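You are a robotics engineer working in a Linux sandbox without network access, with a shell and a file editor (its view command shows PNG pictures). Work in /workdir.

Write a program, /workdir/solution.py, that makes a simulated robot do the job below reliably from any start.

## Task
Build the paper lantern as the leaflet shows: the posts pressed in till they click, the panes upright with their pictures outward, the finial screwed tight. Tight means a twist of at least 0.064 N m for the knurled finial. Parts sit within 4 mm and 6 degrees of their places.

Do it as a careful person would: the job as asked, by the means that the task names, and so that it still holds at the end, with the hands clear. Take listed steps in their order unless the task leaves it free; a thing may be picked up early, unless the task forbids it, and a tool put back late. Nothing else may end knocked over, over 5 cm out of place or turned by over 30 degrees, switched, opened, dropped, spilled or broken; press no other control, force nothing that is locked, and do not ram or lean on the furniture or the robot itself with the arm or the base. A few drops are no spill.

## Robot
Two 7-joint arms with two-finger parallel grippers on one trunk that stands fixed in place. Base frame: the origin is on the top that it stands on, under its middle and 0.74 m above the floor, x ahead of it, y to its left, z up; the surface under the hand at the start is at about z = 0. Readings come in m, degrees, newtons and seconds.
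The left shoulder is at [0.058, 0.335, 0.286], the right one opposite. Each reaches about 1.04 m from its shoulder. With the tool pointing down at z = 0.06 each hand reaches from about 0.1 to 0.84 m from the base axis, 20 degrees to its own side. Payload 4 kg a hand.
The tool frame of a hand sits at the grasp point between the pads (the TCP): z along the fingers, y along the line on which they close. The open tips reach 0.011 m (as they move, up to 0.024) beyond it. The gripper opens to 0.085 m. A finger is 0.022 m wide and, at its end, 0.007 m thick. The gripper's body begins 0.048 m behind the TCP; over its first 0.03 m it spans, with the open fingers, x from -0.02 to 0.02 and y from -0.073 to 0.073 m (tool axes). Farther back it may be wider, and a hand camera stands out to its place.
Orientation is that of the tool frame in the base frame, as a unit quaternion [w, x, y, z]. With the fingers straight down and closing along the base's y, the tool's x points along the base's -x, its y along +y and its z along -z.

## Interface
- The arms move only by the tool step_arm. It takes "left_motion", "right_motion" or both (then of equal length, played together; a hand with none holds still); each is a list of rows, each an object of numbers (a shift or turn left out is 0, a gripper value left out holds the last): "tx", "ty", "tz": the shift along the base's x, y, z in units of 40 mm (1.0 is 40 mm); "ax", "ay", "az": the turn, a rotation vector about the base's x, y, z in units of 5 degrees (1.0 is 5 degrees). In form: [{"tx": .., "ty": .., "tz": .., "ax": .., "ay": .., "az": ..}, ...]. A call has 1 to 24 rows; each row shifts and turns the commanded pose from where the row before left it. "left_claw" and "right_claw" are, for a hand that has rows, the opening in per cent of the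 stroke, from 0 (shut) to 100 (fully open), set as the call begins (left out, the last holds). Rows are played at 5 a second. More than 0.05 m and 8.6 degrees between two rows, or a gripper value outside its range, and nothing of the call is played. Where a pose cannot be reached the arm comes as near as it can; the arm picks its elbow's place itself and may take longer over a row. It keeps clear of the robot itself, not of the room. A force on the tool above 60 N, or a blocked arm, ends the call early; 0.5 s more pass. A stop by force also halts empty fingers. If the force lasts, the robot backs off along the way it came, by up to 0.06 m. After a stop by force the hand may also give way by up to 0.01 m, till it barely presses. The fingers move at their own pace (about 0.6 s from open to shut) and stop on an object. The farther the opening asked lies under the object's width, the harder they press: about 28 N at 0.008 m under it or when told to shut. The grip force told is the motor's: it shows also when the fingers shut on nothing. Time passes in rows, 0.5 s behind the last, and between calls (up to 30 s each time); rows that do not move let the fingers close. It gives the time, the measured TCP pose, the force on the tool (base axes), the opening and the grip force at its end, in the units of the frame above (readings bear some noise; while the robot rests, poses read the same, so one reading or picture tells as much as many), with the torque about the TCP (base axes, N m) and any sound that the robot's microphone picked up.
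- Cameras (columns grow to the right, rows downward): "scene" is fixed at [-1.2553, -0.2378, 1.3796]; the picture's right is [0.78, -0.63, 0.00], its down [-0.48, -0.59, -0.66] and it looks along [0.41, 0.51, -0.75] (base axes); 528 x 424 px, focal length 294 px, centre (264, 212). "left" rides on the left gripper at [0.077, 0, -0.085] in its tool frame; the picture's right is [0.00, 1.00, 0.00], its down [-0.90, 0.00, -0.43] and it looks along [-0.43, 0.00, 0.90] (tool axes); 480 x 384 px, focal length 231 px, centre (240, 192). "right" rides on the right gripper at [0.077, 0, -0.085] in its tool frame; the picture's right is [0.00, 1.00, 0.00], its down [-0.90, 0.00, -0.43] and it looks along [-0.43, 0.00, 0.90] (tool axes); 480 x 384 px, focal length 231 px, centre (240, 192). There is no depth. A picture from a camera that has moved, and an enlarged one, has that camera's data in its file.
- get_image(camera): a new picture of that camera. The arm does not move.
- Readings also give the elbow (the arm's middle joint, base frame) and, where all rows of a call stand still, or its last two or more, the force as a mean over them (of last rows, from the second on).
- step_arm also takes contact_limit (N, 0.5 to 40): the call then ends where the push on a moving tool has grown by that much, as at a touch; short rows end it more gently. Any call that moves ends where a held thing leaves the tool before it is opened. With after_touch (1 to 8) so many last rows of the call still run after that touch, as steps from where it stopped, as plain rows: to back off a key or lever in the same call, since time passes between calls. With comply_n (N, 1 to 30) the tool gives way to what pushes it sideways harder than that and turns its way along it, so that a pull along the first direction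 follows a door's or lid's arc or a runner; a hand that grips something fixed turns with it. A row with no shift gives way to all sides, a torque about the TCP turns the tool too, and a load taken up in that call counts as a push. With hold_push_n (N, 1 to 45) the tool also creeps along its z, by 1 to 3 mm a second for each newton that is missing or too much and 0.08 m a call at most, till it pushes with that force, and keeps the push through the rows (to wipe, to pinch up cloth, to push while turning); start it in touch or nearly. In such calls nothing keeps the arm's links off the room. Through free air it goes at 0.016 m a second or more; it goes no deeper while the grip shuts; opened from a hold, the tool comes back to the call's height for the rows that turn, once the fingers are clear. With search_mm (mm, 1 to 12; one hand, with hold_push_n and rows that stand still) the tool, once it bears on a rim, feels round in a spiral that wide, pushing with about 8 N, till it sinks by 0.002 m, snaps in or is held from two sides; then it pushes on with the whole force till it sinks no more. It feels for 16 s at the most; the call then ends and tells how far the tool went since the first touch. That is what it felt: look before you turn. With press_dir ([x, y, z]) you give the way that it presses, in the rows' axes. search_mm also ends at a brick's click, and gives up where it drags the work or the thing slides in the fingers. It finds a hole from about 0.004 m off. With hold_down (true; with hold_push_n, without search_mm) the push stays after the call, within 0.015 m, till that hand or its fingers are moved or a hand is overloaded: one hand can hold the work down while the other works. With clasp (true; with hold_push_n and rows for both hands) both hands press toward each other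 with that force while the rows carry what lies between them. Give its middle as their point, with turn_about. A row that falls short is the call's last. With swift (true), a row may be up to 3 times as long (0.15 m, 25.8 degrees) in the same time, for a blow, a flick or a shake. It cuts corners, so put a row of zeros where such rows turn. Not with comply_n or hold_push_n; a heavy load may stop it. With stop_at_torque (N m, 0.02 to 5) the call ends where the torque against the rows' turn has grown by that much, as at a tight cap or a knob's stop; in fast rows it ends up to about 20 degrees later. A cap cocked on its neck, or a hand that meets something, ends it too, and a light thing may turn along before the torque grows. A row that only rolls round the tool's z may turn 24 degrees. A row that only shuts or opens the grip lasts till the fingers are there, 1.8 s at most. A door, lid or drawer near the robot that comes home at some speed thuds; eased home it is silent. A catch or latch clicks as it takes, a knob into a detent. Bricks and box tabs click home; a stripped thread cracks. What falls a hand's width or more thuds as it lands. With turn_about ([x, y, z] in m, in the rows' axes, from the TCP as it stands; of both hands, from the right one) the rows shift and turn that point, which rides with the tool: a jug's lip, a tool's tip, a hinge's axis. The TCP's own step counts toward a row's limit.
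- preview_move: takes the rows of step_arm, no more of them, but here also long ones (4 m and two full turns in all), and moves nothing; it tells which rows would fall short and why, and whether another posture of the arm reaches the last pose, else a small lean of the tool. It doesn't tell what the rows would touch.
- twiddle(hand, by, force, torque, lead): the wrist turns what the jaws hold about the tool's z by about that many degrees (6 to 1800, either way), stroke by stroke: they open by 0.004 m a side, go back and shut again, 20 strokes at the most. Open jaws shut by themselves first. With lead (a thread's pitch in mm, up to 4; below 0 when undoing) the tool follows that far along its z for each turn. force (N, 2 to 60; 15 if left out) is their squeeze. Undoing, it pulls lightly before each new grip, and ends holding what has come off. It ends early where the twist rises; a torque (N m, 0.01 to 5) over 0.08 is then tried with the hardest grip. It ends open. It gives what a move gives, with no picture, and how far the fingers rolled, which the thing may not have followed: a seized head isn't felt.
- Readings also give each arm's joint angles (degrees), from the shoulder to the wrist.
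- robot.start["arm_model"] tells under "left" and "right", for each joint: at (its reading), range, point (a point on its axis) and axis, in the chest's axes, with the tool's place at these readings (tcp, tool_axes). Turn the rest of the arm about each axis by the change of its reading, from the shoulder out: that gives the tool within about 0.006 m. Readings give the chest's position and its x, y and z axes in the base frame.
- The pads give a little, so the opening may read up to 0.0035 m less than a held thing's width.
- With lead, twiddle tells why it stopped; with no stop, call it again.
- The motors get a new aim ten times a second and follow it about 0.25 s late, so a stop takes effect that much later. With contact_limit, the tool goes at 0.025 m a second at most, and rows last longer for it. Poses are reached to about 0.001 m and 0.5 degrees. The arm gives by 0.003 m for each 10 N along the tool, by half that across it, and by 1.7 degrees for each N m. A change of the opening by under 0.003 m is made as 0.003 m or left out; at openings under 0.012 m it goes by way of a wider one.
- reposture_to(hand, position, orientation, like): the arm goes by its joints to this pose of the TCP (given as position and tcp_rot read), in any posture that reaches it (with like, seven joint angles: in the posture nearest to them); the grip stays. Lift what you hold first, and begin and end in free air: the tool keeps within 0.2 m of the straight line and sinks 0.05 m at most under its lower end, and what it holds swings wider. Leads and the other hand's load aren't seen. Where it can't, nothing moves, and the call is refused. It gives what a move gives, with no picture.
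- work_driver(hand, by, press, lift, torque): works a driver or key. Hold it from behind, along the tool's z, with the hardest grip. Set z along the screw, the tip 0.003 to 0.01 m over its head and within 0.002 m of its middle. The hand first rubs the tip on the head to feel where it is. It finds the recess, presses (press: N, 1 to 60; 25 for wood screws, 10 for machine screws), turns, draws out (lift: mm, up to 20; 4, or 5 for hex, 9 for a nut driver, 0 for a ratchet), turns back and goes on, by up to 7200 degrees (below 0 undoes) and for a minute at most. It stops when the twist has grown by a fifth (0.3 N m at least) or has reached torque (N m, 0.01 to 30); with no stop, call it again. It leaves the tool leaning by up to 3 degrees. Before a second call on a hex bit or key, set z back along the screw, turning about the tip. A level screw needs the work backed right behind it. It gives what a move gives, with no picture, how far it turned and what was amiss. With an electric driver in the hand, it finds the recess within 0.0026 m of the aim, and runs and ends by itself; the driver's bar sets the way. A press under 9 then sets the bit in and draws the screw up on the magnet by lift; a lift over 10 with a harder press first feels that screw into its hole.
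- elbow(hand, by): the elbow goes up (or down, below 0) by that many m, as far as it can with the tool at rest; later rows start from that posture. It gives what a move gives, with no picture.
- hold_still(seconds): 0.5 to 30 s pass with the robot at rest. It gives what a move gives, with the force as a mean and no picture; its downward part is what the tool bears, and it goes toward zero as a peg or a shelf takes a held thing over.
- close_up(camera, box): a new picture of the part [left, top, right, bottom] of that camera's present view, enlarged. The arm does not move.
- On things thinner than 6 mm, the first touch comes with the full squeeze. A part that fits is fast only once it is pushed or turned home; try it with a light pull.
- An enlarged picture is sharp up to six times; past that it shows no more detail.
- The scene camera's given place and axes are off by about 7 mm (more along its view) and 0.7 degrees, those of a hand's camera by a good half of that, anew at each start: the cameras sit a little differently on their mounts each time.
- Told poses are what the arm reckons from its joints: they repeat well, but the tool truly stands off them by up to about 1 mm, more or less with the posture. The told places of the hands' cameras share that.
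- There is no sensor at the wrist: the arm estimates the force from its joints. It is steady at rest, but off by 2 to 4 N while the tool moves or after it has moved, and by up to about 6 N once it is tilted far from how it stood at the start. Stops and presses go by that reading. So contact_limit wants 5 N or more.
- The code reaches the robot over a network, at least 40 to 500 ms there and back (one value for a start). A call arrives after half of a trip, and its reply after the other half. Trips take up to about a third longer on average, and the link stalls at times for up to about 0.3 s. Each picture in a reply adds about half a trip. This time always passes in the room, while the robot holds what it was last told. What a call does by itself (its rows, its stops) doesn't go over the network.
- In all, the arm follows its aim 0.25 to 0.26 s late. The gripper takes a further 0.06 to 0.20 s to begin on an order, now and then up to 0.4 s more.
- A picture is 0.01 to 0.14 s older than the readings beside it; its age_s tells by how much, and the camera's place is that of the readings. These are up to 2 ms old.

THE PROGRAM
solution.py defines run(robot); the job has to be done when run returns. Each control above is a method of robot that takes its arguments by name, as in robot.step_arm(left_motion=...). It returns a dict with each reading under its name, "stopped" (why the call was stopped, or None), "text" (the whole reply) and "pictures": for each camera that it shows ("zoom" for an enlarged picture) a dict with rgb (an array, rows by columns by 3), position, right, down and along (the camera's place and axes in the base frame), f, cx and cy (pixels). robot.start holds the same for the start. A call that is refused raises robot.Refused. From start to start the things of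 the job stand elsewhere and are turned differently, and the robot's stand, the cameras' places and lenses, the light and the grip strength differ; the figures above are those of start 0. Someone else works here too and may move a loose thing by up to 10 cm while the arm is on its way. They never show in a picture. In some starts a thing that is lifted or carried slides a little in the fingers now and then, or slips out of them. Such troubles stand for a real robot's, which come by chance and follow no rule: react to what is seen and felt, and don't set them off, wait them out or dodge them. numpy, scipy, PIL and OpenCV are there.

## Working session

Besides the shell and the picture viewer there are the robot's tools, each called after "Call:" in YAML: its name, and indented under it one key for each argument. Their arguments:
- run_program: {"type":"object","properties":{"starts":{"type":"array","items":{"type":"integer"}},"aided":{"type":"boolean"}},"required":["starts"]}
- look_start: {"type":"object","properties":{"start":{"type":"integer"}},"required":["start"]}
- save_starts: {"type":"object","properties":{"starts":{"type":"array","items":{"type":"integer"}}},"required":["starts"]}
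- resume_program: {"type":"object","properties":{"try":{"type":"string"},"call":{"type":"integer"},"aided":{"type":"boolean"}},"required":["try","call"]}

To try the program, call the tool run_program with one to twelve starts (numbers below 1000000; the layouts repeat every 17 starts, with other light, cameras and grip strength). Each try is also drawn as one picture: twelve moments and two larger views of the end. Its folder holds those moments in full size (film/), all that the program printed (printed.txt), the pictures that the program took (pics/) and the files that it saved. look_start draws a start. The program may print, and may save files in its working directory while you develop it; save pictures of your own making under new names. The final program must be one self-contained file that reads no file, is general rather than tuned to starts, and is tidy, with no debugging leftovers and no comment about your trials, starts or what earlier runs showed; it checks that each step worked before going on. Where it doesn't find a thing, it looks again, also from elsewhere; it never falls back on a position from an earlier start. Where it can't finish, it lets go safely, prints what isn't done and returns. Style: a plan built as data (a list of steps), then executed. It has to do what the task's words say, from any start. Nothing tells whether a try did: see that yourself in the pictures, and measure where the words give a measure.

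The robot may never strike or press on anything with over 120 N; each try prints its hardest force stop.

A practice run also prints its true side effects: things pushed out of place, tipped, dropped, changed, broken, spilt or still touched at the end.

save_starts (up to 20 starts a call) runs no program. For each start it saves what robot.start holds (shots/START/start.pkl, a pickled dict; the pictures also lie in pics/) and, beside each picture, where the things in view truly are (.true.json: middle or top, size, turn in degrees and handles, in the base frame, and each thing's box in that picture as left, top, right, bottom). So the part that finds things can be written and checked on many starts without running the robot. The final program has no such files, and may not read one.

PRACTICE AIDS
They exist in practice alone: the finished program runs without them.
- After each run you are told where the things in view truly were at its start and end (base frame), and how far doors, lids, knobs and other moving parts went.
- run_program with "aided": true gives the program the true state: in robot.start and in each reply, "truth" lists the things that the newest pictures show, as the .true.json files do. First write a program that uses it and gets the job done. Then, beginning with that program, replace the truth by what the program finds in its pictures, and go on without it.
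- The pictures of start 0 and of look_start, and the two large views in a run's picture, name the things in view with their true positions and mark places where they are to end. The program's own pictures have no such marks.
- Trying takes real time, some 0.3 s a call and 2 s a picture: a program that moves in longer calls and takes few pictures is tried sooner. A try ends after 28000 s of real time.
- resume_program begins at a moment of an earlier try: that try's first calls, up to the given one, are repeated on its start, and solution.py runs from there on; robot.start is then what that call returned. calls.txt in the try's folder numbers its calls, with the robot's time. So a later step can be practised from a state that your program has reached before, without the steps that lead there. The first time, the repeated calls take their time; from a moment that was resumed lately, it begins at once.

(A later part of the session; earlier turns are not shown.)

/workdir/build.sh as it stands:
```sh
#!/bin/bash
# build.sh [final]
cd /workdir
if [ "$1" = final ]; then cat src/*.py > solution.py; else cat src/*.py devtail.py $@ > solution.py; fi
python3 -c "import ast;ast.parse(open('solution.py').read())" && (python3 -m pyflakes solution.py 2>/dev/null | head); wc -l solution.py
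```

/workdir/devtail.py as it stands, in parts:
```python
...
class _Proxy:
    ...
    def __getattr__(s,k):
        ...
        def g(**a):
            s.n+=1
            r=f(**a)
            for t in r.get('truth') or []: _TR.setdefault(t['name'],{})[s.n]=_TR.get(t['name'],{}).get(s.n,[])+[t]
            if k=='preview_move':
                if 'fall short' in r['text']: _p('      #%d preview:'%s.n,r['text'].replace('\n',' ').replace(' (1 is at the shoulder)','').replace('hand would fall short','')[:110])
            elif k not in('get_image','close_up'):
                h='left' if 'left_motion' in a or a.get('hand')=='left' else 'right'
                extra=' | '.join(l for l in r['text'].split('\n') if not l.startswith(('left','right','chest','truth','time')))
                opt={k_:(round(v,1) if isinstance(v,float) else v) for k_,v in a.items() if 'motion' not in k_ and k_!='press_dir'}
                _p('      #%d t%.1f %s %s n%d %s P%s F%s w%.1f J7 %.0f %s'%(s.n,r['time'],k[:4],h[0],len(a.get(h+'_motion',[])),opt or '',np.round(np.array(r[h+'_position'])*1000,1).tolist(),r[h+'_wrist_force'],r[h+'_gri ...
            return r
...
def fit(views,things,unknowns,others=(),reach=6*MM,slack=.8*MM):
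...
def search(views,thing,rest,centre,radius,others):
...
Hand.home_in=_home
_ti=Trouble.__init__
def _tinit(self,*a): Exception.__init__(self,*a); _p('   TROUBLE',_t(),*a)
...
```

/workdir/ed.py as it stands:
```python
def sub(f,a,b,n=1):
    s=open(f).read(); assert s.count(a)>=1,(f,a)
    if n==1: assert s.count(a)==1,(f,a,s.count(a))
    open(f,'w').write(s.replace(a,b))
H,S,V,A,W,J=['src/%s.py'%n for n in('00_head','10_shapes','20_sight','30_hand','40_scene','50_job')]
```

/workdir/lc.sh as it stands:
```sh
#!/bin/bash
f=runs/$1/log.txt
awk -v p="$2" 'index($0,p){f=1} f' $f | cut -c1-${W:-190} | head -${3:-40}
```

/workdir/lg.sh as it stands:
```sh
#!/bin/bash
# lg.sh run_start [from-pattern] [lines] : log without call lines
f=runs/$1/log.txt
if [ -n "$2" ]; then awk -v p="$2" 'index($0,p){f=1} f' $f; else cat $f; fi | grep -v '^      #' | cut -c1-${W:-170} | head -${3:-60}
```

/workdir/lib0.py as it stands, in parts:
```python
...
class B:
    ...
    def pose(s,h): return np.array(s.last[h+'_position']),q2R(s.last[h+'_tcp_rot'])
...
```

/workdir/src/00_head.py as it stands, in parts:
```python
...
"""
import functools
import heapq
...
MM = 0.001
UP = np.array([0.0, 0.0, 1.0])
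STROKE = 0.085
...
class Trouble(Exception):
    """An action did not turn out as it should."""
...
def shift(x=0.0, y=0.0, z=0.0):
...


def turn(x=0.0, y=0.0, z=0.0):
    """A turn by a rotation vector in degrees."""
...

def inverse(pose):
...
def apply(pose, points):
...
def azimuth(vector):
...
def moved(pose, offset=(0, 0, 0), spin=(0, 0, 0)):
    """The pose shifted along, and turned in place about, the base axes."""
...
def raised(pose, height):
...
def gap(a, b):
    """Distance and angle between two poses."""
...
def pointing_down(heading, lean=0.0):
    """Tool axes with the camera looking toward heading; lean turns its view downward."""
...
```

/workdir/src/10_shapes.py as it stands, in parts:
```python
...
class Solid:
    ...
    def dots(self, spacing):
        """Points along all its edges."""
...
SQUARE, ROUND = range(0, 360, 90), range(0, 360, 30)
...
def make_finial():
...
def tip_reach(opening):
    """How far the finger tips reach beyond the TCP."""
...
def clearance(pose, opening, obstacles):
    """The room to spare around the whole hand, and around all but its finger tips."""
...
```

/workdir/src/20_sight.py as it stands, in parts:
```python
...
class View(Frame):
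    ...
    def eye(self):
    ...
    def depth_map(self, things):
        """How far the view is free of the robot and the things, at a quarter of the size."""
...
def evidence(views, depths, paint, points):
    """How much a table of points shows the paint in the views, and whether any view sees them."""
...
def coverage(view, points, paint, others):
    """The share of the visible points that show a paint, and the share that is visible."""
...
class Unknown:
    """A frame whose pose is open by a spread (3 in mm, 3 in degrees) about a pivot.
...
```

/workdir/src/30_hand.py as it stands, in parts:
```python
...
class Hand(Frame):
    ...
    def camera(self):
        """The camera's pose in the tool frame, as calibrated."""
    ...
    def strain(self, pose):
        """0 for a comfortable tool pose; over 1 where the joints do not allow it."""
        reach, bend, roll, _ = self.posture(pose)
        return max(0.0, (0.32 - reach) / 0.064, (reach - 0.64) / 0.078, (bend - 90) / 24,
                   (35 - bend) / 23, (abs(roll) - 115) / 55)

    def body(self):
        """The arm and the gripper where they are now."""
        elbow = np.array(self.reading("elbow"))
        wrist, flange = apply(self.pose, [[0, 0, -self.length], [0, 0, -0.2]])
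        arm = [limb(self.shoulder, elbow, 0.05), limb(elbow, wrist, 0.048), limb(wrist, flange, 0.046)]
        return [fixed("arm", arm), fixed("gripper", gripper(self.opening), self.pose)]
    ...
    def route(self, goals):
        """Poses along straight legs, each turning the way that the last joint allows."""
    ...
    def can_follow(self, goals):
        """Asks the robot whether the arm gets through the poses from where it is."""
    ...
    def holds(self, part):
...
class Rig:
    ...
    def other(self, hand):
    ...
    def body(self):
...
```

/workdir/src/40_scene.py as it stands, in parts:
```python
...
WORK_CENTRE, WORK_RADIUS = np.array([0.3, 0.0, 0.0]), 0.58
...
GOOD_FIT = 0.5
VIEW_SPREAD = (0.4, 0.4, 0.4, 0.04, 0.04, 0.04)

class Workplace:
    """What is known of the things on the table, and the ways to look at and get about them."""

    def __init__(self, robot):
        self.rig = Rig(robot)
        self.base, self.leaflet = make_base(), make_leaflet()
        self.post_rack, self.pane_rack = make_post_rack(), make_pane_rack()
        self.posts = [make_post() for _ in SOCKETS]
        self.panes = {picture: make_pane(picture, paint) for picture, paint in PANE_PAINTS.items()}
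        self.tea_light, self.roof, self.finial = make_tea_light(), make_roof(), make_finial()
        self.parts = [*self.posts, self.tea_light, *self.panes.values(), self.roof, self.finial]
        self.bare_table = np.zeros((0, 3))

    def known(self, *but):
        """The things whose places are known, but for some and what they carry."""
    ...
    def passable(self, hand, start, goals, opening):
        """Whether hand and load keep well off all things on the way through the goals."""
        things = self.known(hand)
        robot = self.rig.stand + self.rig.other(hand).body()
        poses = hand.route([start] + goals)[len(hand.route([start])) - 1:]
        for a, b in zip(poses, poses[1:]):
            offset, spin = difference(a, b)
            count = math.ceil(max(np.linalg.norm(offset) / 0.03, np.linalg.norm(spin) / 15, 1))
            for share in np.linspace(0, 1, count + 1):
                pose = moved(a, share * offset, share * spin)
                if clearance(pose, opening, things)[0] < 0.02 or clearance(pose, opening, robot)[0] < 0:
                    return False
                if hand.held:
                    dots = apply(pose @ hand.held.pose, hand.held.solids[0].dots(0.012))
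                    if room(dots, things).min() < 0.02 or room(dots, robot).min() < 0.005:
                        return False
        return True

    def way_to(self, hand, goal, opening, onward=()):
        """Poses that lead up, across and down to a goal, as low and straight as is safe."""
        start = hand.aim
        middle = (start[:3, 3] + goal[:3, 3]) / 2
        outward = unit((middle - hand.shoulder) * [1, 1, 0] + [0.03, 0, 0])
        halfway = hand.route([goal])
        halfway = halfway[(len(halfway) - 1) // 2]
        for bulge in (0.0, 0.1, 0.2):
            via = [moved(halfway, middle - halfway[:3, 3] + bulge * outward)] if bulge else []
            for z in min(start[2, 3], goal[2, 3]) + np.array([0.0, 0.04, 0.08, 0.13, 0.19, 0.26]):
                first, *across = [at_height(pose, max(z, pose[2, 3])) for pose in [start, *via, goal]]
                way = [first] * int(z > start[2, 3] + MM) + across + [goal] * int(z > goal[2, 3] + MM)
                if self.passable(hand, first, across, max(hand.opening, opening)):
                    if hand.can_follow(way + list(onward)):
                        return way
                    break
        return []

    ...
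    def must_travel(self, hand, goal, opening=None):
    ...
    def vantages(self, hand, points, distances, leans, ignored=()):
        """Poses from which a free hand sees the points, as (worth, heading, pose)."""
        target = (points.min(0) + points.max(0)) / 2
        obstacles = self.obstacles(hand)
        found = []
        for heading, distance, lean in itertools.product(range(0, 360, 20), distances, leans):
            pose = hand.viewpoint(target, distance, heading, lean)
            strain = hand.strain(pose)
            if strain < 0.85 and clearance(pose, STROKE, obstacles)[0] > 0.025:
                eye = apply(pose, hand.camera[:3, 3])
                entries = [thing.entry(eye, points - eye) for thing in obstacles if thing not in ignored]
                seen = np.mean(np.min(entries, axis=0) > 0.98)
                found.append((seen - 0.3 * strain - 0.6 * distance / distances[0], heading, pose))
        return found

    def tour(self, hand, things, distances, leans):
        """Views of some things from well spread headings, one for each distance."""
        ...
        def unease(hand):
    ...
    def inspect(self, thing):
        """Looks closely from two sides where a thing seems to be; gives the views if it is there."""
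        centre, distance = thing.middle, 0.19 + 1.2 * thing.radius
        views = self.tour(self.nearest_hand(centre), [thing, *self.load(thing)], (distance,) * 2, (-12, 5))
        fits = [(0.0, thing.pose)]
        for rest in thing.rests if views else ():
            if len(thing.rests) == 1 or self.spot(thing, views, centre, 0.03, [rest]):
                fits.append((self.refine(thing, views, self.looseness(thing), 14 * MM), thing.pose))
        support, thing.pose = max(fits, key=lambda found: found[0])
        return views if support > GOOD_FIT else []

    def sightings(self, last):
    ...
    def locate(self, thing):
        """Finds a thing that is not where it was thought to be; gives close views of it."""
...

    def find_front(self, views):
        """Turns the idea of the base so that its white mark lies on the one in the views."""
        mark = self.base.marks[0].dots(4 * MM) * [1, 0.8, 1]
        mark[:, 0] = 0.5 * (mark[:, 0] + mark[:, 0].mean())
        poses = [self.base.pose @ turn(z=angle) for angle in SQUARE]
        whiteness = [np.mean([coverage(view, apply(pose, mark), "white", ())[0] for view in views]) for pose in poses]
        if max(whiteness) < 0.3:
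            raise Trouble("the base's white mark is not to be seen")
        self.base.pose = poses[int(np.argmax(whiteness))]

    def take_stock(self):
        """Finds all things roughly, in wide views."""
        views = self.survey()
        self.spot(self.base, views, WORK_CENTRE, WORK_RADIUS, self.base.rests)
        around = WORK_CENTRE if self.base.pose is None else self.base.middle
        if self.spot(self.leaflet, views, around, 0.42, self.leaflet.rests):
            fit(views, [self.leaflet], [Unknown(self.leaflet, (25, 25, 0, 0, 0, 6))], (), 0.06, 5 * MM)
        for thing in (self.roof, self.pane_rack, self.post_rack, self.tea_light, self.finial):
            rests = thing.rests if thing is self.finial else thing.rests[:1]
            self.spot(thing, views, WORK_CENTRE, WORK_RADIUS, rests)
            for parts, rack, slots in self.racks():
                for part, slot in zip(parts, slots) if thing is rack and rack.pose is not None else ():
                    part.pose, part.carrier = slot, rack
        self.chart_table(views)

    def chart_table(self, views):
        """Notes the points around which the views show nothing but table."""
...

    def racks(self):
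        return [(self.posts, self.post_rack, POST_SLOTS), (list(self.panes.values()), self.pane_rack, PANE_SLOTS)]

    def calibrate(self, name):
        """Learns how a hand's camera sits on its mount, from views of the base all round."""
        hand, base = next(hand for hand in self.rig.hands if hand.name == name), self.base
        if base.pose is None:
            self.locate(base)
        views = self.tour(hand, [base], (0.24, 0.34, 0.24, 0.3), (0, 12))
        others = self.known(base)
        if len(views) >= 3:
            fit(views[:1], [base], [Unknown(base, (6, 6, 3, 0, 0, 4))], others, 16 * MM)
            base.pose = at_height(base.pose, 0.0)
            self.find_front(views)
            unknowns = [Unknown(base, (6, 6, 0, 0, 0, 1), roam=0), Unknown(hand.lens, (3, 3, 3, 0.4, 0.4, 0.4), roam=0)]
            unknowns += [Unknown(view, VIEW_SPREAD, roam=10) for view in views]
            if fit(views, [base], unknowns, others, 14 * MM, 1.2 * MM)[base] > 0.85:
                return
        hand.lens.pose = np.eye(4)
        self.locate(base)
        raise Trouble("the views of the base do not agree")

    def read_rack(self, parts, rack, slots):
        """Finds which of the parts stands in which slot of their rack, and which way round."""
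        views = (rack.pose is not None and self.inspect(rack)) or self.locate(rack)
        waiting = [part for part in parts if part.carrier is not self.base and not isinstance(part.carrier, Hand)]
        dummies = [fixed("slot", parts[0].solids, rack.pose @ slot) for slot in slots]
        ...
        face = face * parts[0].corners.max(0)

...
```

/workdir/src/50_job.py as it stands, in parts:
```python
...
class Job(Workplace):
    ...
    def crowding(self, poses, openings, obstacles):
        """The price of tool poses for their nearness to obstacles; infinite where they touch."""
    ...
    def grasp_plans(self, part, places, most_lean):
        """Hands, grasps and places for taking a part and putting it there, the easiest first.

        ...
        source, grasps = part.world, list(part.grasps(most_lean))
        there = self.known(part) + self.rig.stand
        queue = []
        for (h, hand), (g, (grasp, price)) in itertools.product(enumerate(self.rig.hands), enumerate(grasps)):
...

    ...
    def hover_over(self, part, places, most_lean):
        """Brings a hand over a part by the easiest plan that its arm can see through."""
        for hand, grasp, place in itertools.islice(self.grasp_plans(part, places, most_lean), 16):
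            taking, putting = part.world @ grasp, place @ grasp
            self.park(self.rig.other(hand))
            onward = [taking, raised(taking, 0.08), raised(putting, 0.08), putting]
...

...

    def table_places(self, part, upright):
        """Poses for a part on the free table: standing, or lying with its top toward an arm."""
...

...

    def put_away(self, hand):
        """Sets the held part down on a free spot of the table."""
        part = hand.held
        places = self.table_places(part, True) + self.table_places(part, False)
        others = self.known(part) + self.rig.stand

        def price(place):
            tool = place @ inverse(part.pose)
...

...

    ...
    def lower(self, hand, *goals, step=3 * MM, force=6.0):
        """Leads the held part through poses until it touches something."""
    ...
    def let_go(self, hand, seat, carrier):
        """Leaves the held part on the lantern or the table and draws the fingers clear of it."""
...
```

View /workdir/my/a.png

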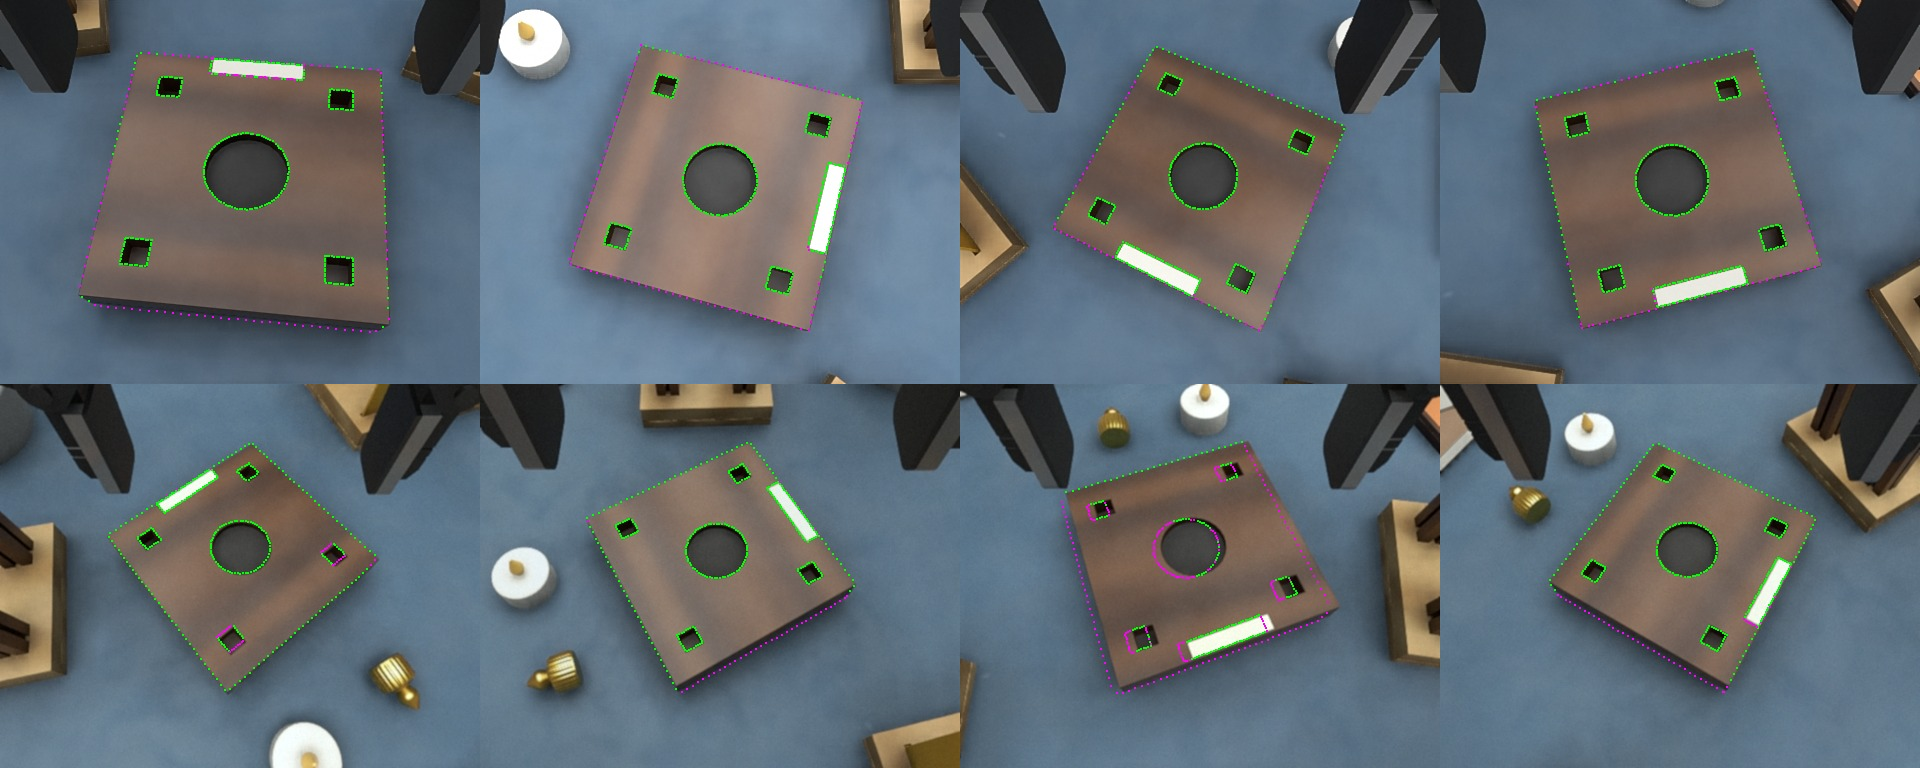

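```bash
cd /workdir; W=210 ./lc.sh 015_start121 'STEP standing' 200 | grep -B9 -A7 -m1 'has left'; echo ....; ./lg.sh 015_start121 'has left' 60 | grep -v search | cut -c1-140 | tail -22; echo; W=200 ./lc.sh 015_start122 'STEP standing' 40 | grep -B9 -A8 -m1 'no free way'; ./lg.sh 015_start130 'STEP standing' 40 | grep grasp
```

```text
      #103 t162.7 step l n3  P[359.2, 571.1, 75.9] F[0.8, -1.1, -0.6] w46.5 J7 68 
      #104 t165.4 step l n10 {'contact_limit': 8.0} P[359.2, 571.2, 30.2] F[0.3, -0.5, 0.4] w46.5 J7 70 
      #105 t166.4 step l n2  P[360.7, 570.0, 30.5] F[0.8, -1.1, -0.5] w46.5 J7 70 
      #106 t167.5 step l n2  P[360.4, 571.5, 30.5] F[0.7, -1.4, -1.6] w46.5 J7 70 
      #107 t168.5 step l n2  P[359.4, 570.5, 30.8] F[0.8, -1.2, -0.3] w46.5 J7 70 
      #108 t169.6 step l n2  P[360.6, 570.7, 30.7] F[1.4, 0.4, -0.6] w46.5 J7 70 
   home_in [ 1.  -0.5  0.3] -> [-0.4 -0.  -0.2] ang 0.37
      #109 t171.4 step l n4 {'left_claw': 0.0} P[360.5, 570.4, 30.6] F[0.6, -0.2, -0.8] w22.9 J7 70 
      #110 t172.9 step l n4  P[360.9, 570.3, 60.6] F[0.4, -1.0, -1.8] w0.0 J7 68 stopped in row 4 (left hand): the held thing left the tool; the commanded pose is now the measured one
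   TROUBLE t173 the finial has left the fingers
      #111 t175.6 step l n10  P[360.7, 570.5, 185.2] F[0.7, 0.8, -1.2] w0.0 J7 60 
      #113 t177.1 step l n2 {'left_claw': 100.0} P[365.3, 570.8, 149.0] F[0.9, 1.0, -0.7] w84.9 J7 64 
      #116 t181.0 step l n13 {'left_claw': 100.0} P[359.5, 562.5, 149.2] F[0.1, -0.7, -0.9] w84.9 J7 156 
   search finial (362.6 585.2 0.0|y0.0 t0.0) -0.00
   search finial (379.8 598.4 11.8|y-161.0 t90.0) -0.00
      #119 t183.5 step l n5 {'left_claw': 100.0} P[398.3, 480.3, 294.3] F[0.5, -0.9, -1.3] w84.9 J7 132 
      #121 preview: left : row 3 (row 3: joint 1 at its end; short by 0.024 m and 15.0 degrees; another posture of the arm reaches
....
   grasp finial left pick (542.2 462.0 26.4|y-119.6 t135.0) strain 0.00 place (407.1 467.7 27.3|y120.0 t135.0) strain 0.81
   fit017 t201 finial 0.30 (554.8 484.2 12.1|y-119.2 t90.0) | finia[-0.7,-1.6,-0.1,0,0,0.4] cpu0.0
   fit018 t214 finial 0.32 (549.9 474.2 0.2|y0.0 t0.0) | finia[2.8,-2.1,0.2,0,0,0] cpu0.1
   fit019 t214 finial 0.74 (554.9 485.5 11.7|y-119.8 t90.0) | finia[-0.1,-0.6,-0.1,0,0,-2.1] cpu0.1
   grasp finial left pick (541.4 461.8 25.9|y-119.8 t135.0) strain 0.00 place (342.9 582.3 27.3|y-60.0 t135.0) strain 0.79
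   grasp finial left pick (541.4 461.8 25.9|y-119.8 t135.0) strain 0.00 place (407.1 467.7 27.3|y120.0 t135.0) strain 0.81
   grasp finial left pick (541.4 461.8 25.9|y-119.8 t135.0) strain 0.00 place (400.0 494.3 27.3|y-90.0 t135.0) strain 0.80
   grasp finial left pick (541.4 461.8 25.9|y-119.8 t135.0) strain 0.00 place (362.3 562.9 27.3|y150.0 t135.0) strain 0.79
   grasp finial left pick (541.4 461.8 25.9|y-119.8 t135.0) strain 0.00 place (392.9 492.3 27.3|y-60.0 t135.0) strain 0.87
   grasp finial left pick (541.4 461.8 25.9|y-119.8 t135.0) strain 0.00 place (357.1 557.7 27.3|y120.0 t135.0) strain 0.88
   grasp finial left pick (541.4 461.8 25.9|y-119.8 t135.0) strain 0.00 place (350.0 584.3 27.3|y-90.0 t135.0) strain 0.84
   grasp finial left pick (541.4 461.8 25.9|y-119.8 t135.0) strain 0.00 place (412.3 472.9 27.3|y150.0 t135.0) strain 0.84
   grasp finial left pick (541.4 461.8 25.9|y-119.8 t135.0) strain 0.00 place (364.3 570.0 27.3|y180.0 t135.0) strain 0.90
   grasp finial left pick (541.4 461.8 25.9|y-119.8 t135.0) strain 0.00 place (407.1 492.3 27.3|y-120.0 t135.0) strain 0.92
   grasp finial left pick (543.4 465.5 29.1|y-119.8 t150.0) strain 0.37 place (341.3 585.1 23.1|y-60.0 t120.0) strain 0.87
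   grasp finial left pick (543.4 465.5 29.1|y-119.8 t150.0) strain 0.37 place (400.0 497.5 23.1|y-90.0 t120.0) strain 0.85
   grasp finial left pick (543.4 465.5 29.1|y-119.8 t150.0) strain 0.37 place (365.1 561.3 23.1|y150.0 t120.0) strain 0.84
   fit020 t232 finial 0.80 (555.9 486.8 11.4|y-118.7 t90.0) | finia[1.2,1.1,-0.3,0,0,1.0] cpu0.0
   home_in [-0.2 -0.6 -0.4] -> [-0.2 -0.6 -0.4] ang 0.39
   TROUBLE t257 there is no free way for the left hand
   TROUBLE t273 the left hand did not arrive: out of reach
END t273

   fit008 t94 finial 0.85 (413.2 -60.2 12.0|y-117.2 t90.0) | finia[-1.5,-0.5,0,0,0,0.5] cpu0.0
      #58 t95.1 step l n3  P[385.5, -112.1, 59.5] F[-1.0, -1.5, -0.6] w46.5 J7 -124 
      #59 t97.7 step l n10 {'contact_limit': 8.0} P[401.1, -84.1, 27.6] F[-0.9, -0.8, 2.7] w46.5 J7 -124 
      #60 t98.7 step l n2  P[401.2, -84.3, 26.0] F[-0.7, -1.4, 2.2] w46.5 J7 -124 
   home_in [-0.3 -0.4 -1.4] -> [-0.4 -0.2  0.2] ang 0.11
      #61 t100.5 step l n4 {'left_claw': 0.0} P[401.2, -84.3, 26.1] F[-0.8, -1.3, 2.4] w23.4 J7 -124 
      #62 t101.9 step l n4  P[400.9, -84.0, 56.1] F[-2.5, -0.8, 0.6] w23.4 J7 -122 
      #63 preview: left : row 5, 6 (row 5: joint 1 at its end; short by 0.096 m and 16.0 degrees; another posture of the arm reac
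      #64 preview: left : row 5, 6 (row 5: joint 1 at its end; short by 0.1 m and 15.0 degrees; another posture of the arm reache
   TROUBLE t102 there is no free way for the left hand
      #65 t105.2 step l n10  P[401.0, -84.1, 185.4] F[-1.8, -0.7, 1.5] w23.4 J7 -117 
      #67 t111.5 step l n24  P[386.6, 507.8, 66.8] F[-1.7, 1.0, 0.5] w23.4 J7 55 
      #68 t112.3 step l n1  P[386.5, 507.4, 67.3] F[-2.0, 1.0, 0.4] w23.4 J7 55 
      #69 t115.0 step l n15 {'contact_limit': 6.0} P[387.0, 508.0, 43.0] F[-1.5, 1.5, 2.0] w23.4 J7 53 stopped in row 10 (left hand): the force on the tool changed by as much as was asked; the command
      #70 t116.6 step l n4 {'left_claw': 44.7} P[386.9, 508.0, 43.3] F[-1.6, 2.0, 2.6] w38.5 J7 53 
      #71 t118.2 step l n5  P[386.2, 507.2, 93.0] F[-0.8, 0.7, -0.3] w38.5 J7 56 
      #73 t120.2 step l n5 {'left_claw': 100.0} P[399.4, 489.6, 114.8] F[1.6, -0.1, -0.1] w85.1 J7 90 
      #76 t123.9 step l n13 {'left_claw': 100.0} P[408.5, 543.1, 113.7] F[-2.0, 2.4, 1.0] w85.1 J7 40 
   grasp finial right pick (427.6 19.9 29.4|y-176.6 t150.0) strain 0.46 place (410.0 432.5 23.1|y90.0 t120.0) strain 0.35
```

```bash
cd /workdir; python3 - <<'E'
from ed import *
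# ---- terrain
sub(W,'''

class Workplace:''','''

class Terrain:
    """The bare table, and heights to keep above: over clutter on it and over all beyond it."""

    CELL, CLUTTER, BEYOND = 0.01, 0.065, 0.3
    middle, radius = WORK_CENTRE, math.inf

    def __init__(self):
        ticks = np.arange(-0.95, 0.95, self.CELL)
        self.grid = np.dstack(np.meshgrid(ticks, ticks, [0.0])) + WORK_CENTRE
        self.bare = np.zeros(self.grid.shape[:2], bool)
        self.clutter, self.beyond = self.bare.copy(), self.bare.copy()
        self.height = np.zeros(self.bare.shape)

    def spread(self, cells):
        """Each cell's distance from the nearest of some cells."""
        return cv2.distanceTransform(np.uint8(~cells), cv2.DIST_L2, 3).clip(0, 1e3) * self.CELL

    def chart(self, views, things):
        table, seen = np.max([evidence([view], [view.depth_map(things)], "table", self.grid) for view in views], axis=0)
        self.bare = table > 0.5
        _, labels, stats, _ = cv2.connectedComponentsWithStats(np.uint8(self.spread(~self.bare) > 0.02))
        large = np.isin(labels, 1 + np.flatnonzero(stats[1:, cv2.CC_STAT_AREA] > 100))
        outline = cv2.convexHull(cv2.findNonZero(np.uint8(self.spread(large) <= 0.03)))
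        self.beyond = cv2.fillConvexPoly(np.zeros(large.shape, np.uint8), outline, 1) == 0
        self.clutter = (seen > 0) & ~self.bare & ~self.beyond
        self.discount(things)

    def discount(self, things):
        """Takes known things out of the clutter, and with them whatever is too small to count."""
        for thing in things:
            self.clutter &= thing.distance(self.grid + 0.012 * UP) > 0.03
        self.clutter &= self.spread(self.spread(~self.clutter) > 0.03) < 0.05
        self.height = np.maximum(self.CLUTTER * np.clip(1.5 - self.spread(self.clutter) / 0.02, 0, 1),
                                 np.minimum(6 * self.spread(~self.beyond), self.BEYOND))

    def distance(self, points):
        cells = np.rint((points[:, :2] - self.grid[0, 0, :2]) / self.CELL).astype(int).clip(0, len(self.grid) - 1)
        return points[:, 2] - self.height[cells[:, 1], cells[:, 0]]

    def spare(self):
        """How far each cell is from anything but bare table."""
        return self.spread(~self.bare | (self.height > 0))


class Workplace:''')
sub(W,'        self.bare_table = np.zeros((0, 3))\n','        self.terrain = Terrain()\n')
s=open(W).read()
a=s.index('        self.chart_table(views)'); b=s.index('    def racks(self)')
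s=s[:a]+'''        self.terrain.chart(views, self.known())

    def free_spots(self, part, count=5):
        """Points on the bare table, well away from all things, that an arm reaches easily."""
        spare = self.terrain.spare()
        points, spare = self.terrain.grid[spare > 0.035], spare[spare > 0.035]
        for thing in self.known(part) + self.rig.stand:
            spare = np.minimum(spare, thing.distance(points + 0.012 * UP) - 0.04 * (thing is self.base))
        reach = np.min([np.abs(np.linalg.norm((points - hand.shoulder)[:, :2], axis=1) - 0.4)
                        for hand in self.rig.hands], axis=0)
        price = (reach / 0.15) ** 2 - np.minimum(spare, 0.1) / 0.03 + np.linalg.norm(points - self.base.middle, axis=1) / 0.4
        spots = []
        for index in np.argsort(price):
            if spare[index] > 0.035 and all(np.linalg.norm(points[index] - spot) > 0.08 for spot in spots):
                spots.append(points[index])
            if len(spots) == count:
                break
        return spots

'''+s[b:]
a=s.index('    def calibrate(self'); b=s.index('    def read_rack(')
s=s[:a]+'''    def base_in(self, view, rough):
        """The base's pose as one view alone shows it; None where it shows it badly."""
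        base, others = self.base, self.known(self.base)
        base.pose, _ = search([view], base, np.eye(4), rough[:3, 3], 0.03, others)
        fit([view], [base], [Unknown(base, (5, 5, 5, 0, 0, 3))], others, 16 * MM)
        mark = base.marks[0].dots(4 * MM) * [1, 0.8, 1]
        mark[:, 0] = 0.5 * (mark[:, 0] + mark[:, 0].mean())
        poses = [base.pose @ turn(z=angle) for angle in SQUARE]
        whiteness = [coverage(view, apply(pose, mark), "white", ())[0] for pose in poses]
        base.pose = poses[int(np.argmax(whiteness))]
        support = fit([view], [base], [Unknown(base, (2, 2, 2, 0.3, 0.3, 1))], others)[base]
        found, base.pose = base.pose, rough
        return found if max(whiteness) > 0.3 and support > 0.6 else None

    def calibrate(self, name):
        """Learns how a hand's camera sits on its mount, from views of the base all round."""
        hand, base = next(hand for hand in self.rig.hands if hand.name == name), self.base
        hand.lens.pose = np.eye(4)
        if base.pose is None:
            self.locate(base)
        views = self.tour(hand, [base], (0.24, 0.34, 0.24, 0.3), (0, 12))
        found = [(view, self.base_in(view, base.pose)) for view in views]
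        found = [(view, pose) for view, pose in found if pose is not None]
        if len(found) >= 3:
            views, poses = zip(*found)
            terms = np.vstack([np.hstack([np.eye(3, 2), -view.camera[:3, :3]]) for view in views] + [0.1 * np.eye(5)[2:]])
            places = np.concatenate([pose[:3, 3] for pose in poses] + [np.zeros(3)])
            solution = np.linalg.lstsq(terms, places, rcond=None)[0]
            base.pose, hand.lens.pose = shift(*solution[:2]) @ turn(z=azimuth(poses[0][:3, 0])), shift(*solution[2:])
            unknowns = [Unknown(base, (3, 3, 0, 0, 0, 1), roam=0), Unknown(hand.lens, (2, 2, 3, 0.5, 0.5, 0.5), roam=0)]
            unknowns += [Unknown(view, VIEW_SPREAD, roam=4) for view in views]
            support = fit(views, [base], unknowns, self.known(base), 8 * MM, 1.2 * MM)[base]
            if support > 0.65 and max(gap(view.pose, unknown.start)[0] for view, unknown in zip(views, unknowns[2:])) < 2 * MM:
                return
        hand.lens.pose = np.eye(4)
        self.locate(base)
        raise Trouble("the views of the base do not agree")

'''+s[b:]
a=s.index('    def find_front(self'); b=s.index('    def take_stock(')
s=s[:a]+s[b:]
open(W,'w').write(s)
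sub(W,'''        return views if support > GOOD_FIT else []
''','''        if support <= GOOD_FIT:
            return []
        self.terrain.discount([thing])
        return views
''')
sub(W,'''        things = self.known(hand)
        robot = self.rig.stand + self.rig.other(hand).body()
        poses = hand.route([start] + goals)[len(hand.route([start])) - 1:]
''','''        things = self.known(hand) + [self.terrain]
        robot = self.rig.stand + self.rig.other(hand).body()
        poses = hand.route([start] + goals)[len(hand.route([start])) - 1:]
        least_swing = min(0.14, hand.swing(start) - MM, hand.swing(goals[-1]) - MM)
''')
sub(W,'''                if clearance(pose, opening, things)[0] < 0.02 or''','''                if hand.swing(pose) < least_swing:
                    return False
                if clearance(pose, opening, things)[0] < 0.02 or''')
sub(W,'''        for bulge in (0.0, 0.1, 0.2):
            via = [moved(halfway, middle - halfway[:3, 3] + bulge * outward)] if bulge else []
            for z in min(start[2, 3], goal[2, 3]) + np.array([0.0, 0.04, 0.08, 0.13, 0.19, 0.26]):
''','''        for bulge in (0.0, 0.1, 0.2):
            via = [moved(halfway, middle - halfway[:3, 3] + bulge * outward)] if bulge else []
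            refusals = 0
            for z in min(start[2, 3], goal[2, 3]) + np.array([0.0, 0.04, 0.08, 0.13, 0.19, 0.26, 0.34]):
''')
sub(W,'''                if self.passable(hand, first, across, max(hand.opening, opening)):
                    if hand.can_follow(way + list(onward)):
                        return way
                    break
''','''                if refusals < 2 and self.passable(hand, first, across, max(hand.opening, opening)):
                    if hand.can_follow(way + list(onward)):
                        return way
                    refusals += 1
''')
sub(W,'''clearance(pose, STROKE, obstacles)[0] > 0.025''','''clearance(pose, STROKE, obstacles + [self.terrain])[0] > 0.025''')
sub(A,'''        return max(0.0, (0.32 - reach) / 0.064, (reach - 0.64) / 0.078, (bend - 90) / 24,
                   (35 - bend) / 23, (abs(roll) - 115) / 55)
''','''        return max(0.0, (0.32 - reach) / 0.064, (reach - 0.64) / 0.078, (bend - 90) / 24,
                   (35 - bend) / 23, (abs(roll) - 115) / 55, (0.24 - self.swing(pose)) / 0.1)

    def swing(self, pose):
        """The wrist's distance from the shoulder's upright axis; less where it is behind it."""
        ahead, aside = (apply(pose, [0, 0, -self.length]) - self.shoulder)[:2]
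        return math.hypot(max(ahead, 0.0), aside)
''')
sub(J,'''        there = self.known(part) + self.rig.stand
''','''        there = self.known(part) + self.rig.stand + [self.terrain]
''')
sub(J,'''        others = self.known(part) + self.rig.stand

''','''        others = self.known(part) + self.rig.stand + [self.terrain]

''')
sub(J,'''        for hand, grasp, place in itertools.islice(self.grasp_plans(part, places, most_lean), 16):
            taking, putting = part.world @ grasp, place @ grasp
''','''        tries = collections.Counter()
        for hand, grasp, place in self.grasp_plans(part, places, most_lean):
            kind = hand, grasp[:3, :3].tobytes()
            tries[kind] += 1
            if tries[kind] > 3:
                continue
            if len(tries) > 10:
                break
            taking, putting = part.world @ grasp, place @ grasp
''')
sub(H,'import functools','import collections\nimport functools')
s=open(J).read()
a=s.index('    def table_places('); b=s.index('    def put_away(')
s=s[:a]+'''    def standing_places(self, part):
        return [shift(*spot) @ turn(z=angle) for spot in self.free_spots(part) for angle in ROUND]

    def lying_places(self, part):
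        """Poses for a part on the free table from which a slanted hand takes it most easily."""
        others = self.known(part) + self.rig.stand + [self.terrain]
        height, depth = part.holds[min(1, len(part.holds) - 1)]
        grasps = [shift(z=height) @ pointing_down(heading, lean) @ shift(z=depth - tip_reach(part.width))
                  for heading, lean in ((180, 45), (0, -45))]

        def price(place):
            return min(self.unease(hand, place @ grasp) + self.crowding([raised(place @ grasp, 5 * MM)], [STROKE], others)
                       for hand in self.rig.hands for grasp in grasps)

        return sorted((place @ part.rests[1] for place in self.standing_places(part)), key=price)[:8]

    def set_down(self, hand, place):
        self.must_travel(hand, raised(place, 0.04) @ inverse(hand.held.pose))
        self.lower(hand, raised(place, -1.5 * MM), force=10.0)
        self.let_go(hand, place, None)

'''+s[b:]
open(J,'w').write(s)
sub(J,'self.table_places(part, True) + self.table_places(part, False)','self.standing_places(part) + self.lying_places(part)')
sub(J,'self.table_places(part, True)','self.standing_places(part)')
sub(J,'self.table_places(part, False)','self.lying_places(part)')
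sub('devtail.py',"J7 %.0f %s'","J%s %s'")
sub('devtail.py',"r[h+'_joint angles'][6]","','.join('%.0f'%v for v in r[h+'_joint angles'])")
sub('devtail.py',"_ti=Trouble","""_ch=Terrain.chart
def _chart(self,views,things):
    _ch(self,views,things)
    im=np.dstack([self.bare*160,self.clutter*200+self.bare*90,np.minimum(self.height*800,255)]).astype(np.uint8)
    for t in things+_J[0].rig.stand: im[t.distance(self.grid+.012*UP)<0]=255
    cv2.imwrite('terrain.png',cv2.resize(im.transpose(1,0,2)[::-1,::-1],None,fx=2,fy=2,interpolation=0))
Terrain.chart=_chart
_ti=Trouble""")
E
python3 - <<'E'
exec(open('/workdir/src/00_head.py').read()); exec(open('/workdir/src/10_shapes.py').read())
p=make_finial()
for h,l in ((180,45),(0,-45),(0,45)):
    T=p.rests[1]@pointing_down(h,l); print(h,l,T[:3,2].round(2),T[:3,0].round(2))
E
```

```text
180 45 [-0.71 -0.   -0.71] [ 0.71 -0.   -0.71]
0 -45 [-0.71  0.   -0.71] [-0.71  0.    0.71]
0 45 [-0.71  0.    0.71] [0.71 0.   0.71]
```

```bash
cd /workdir; ./build.sh
```

```text
1853 solution.py
```

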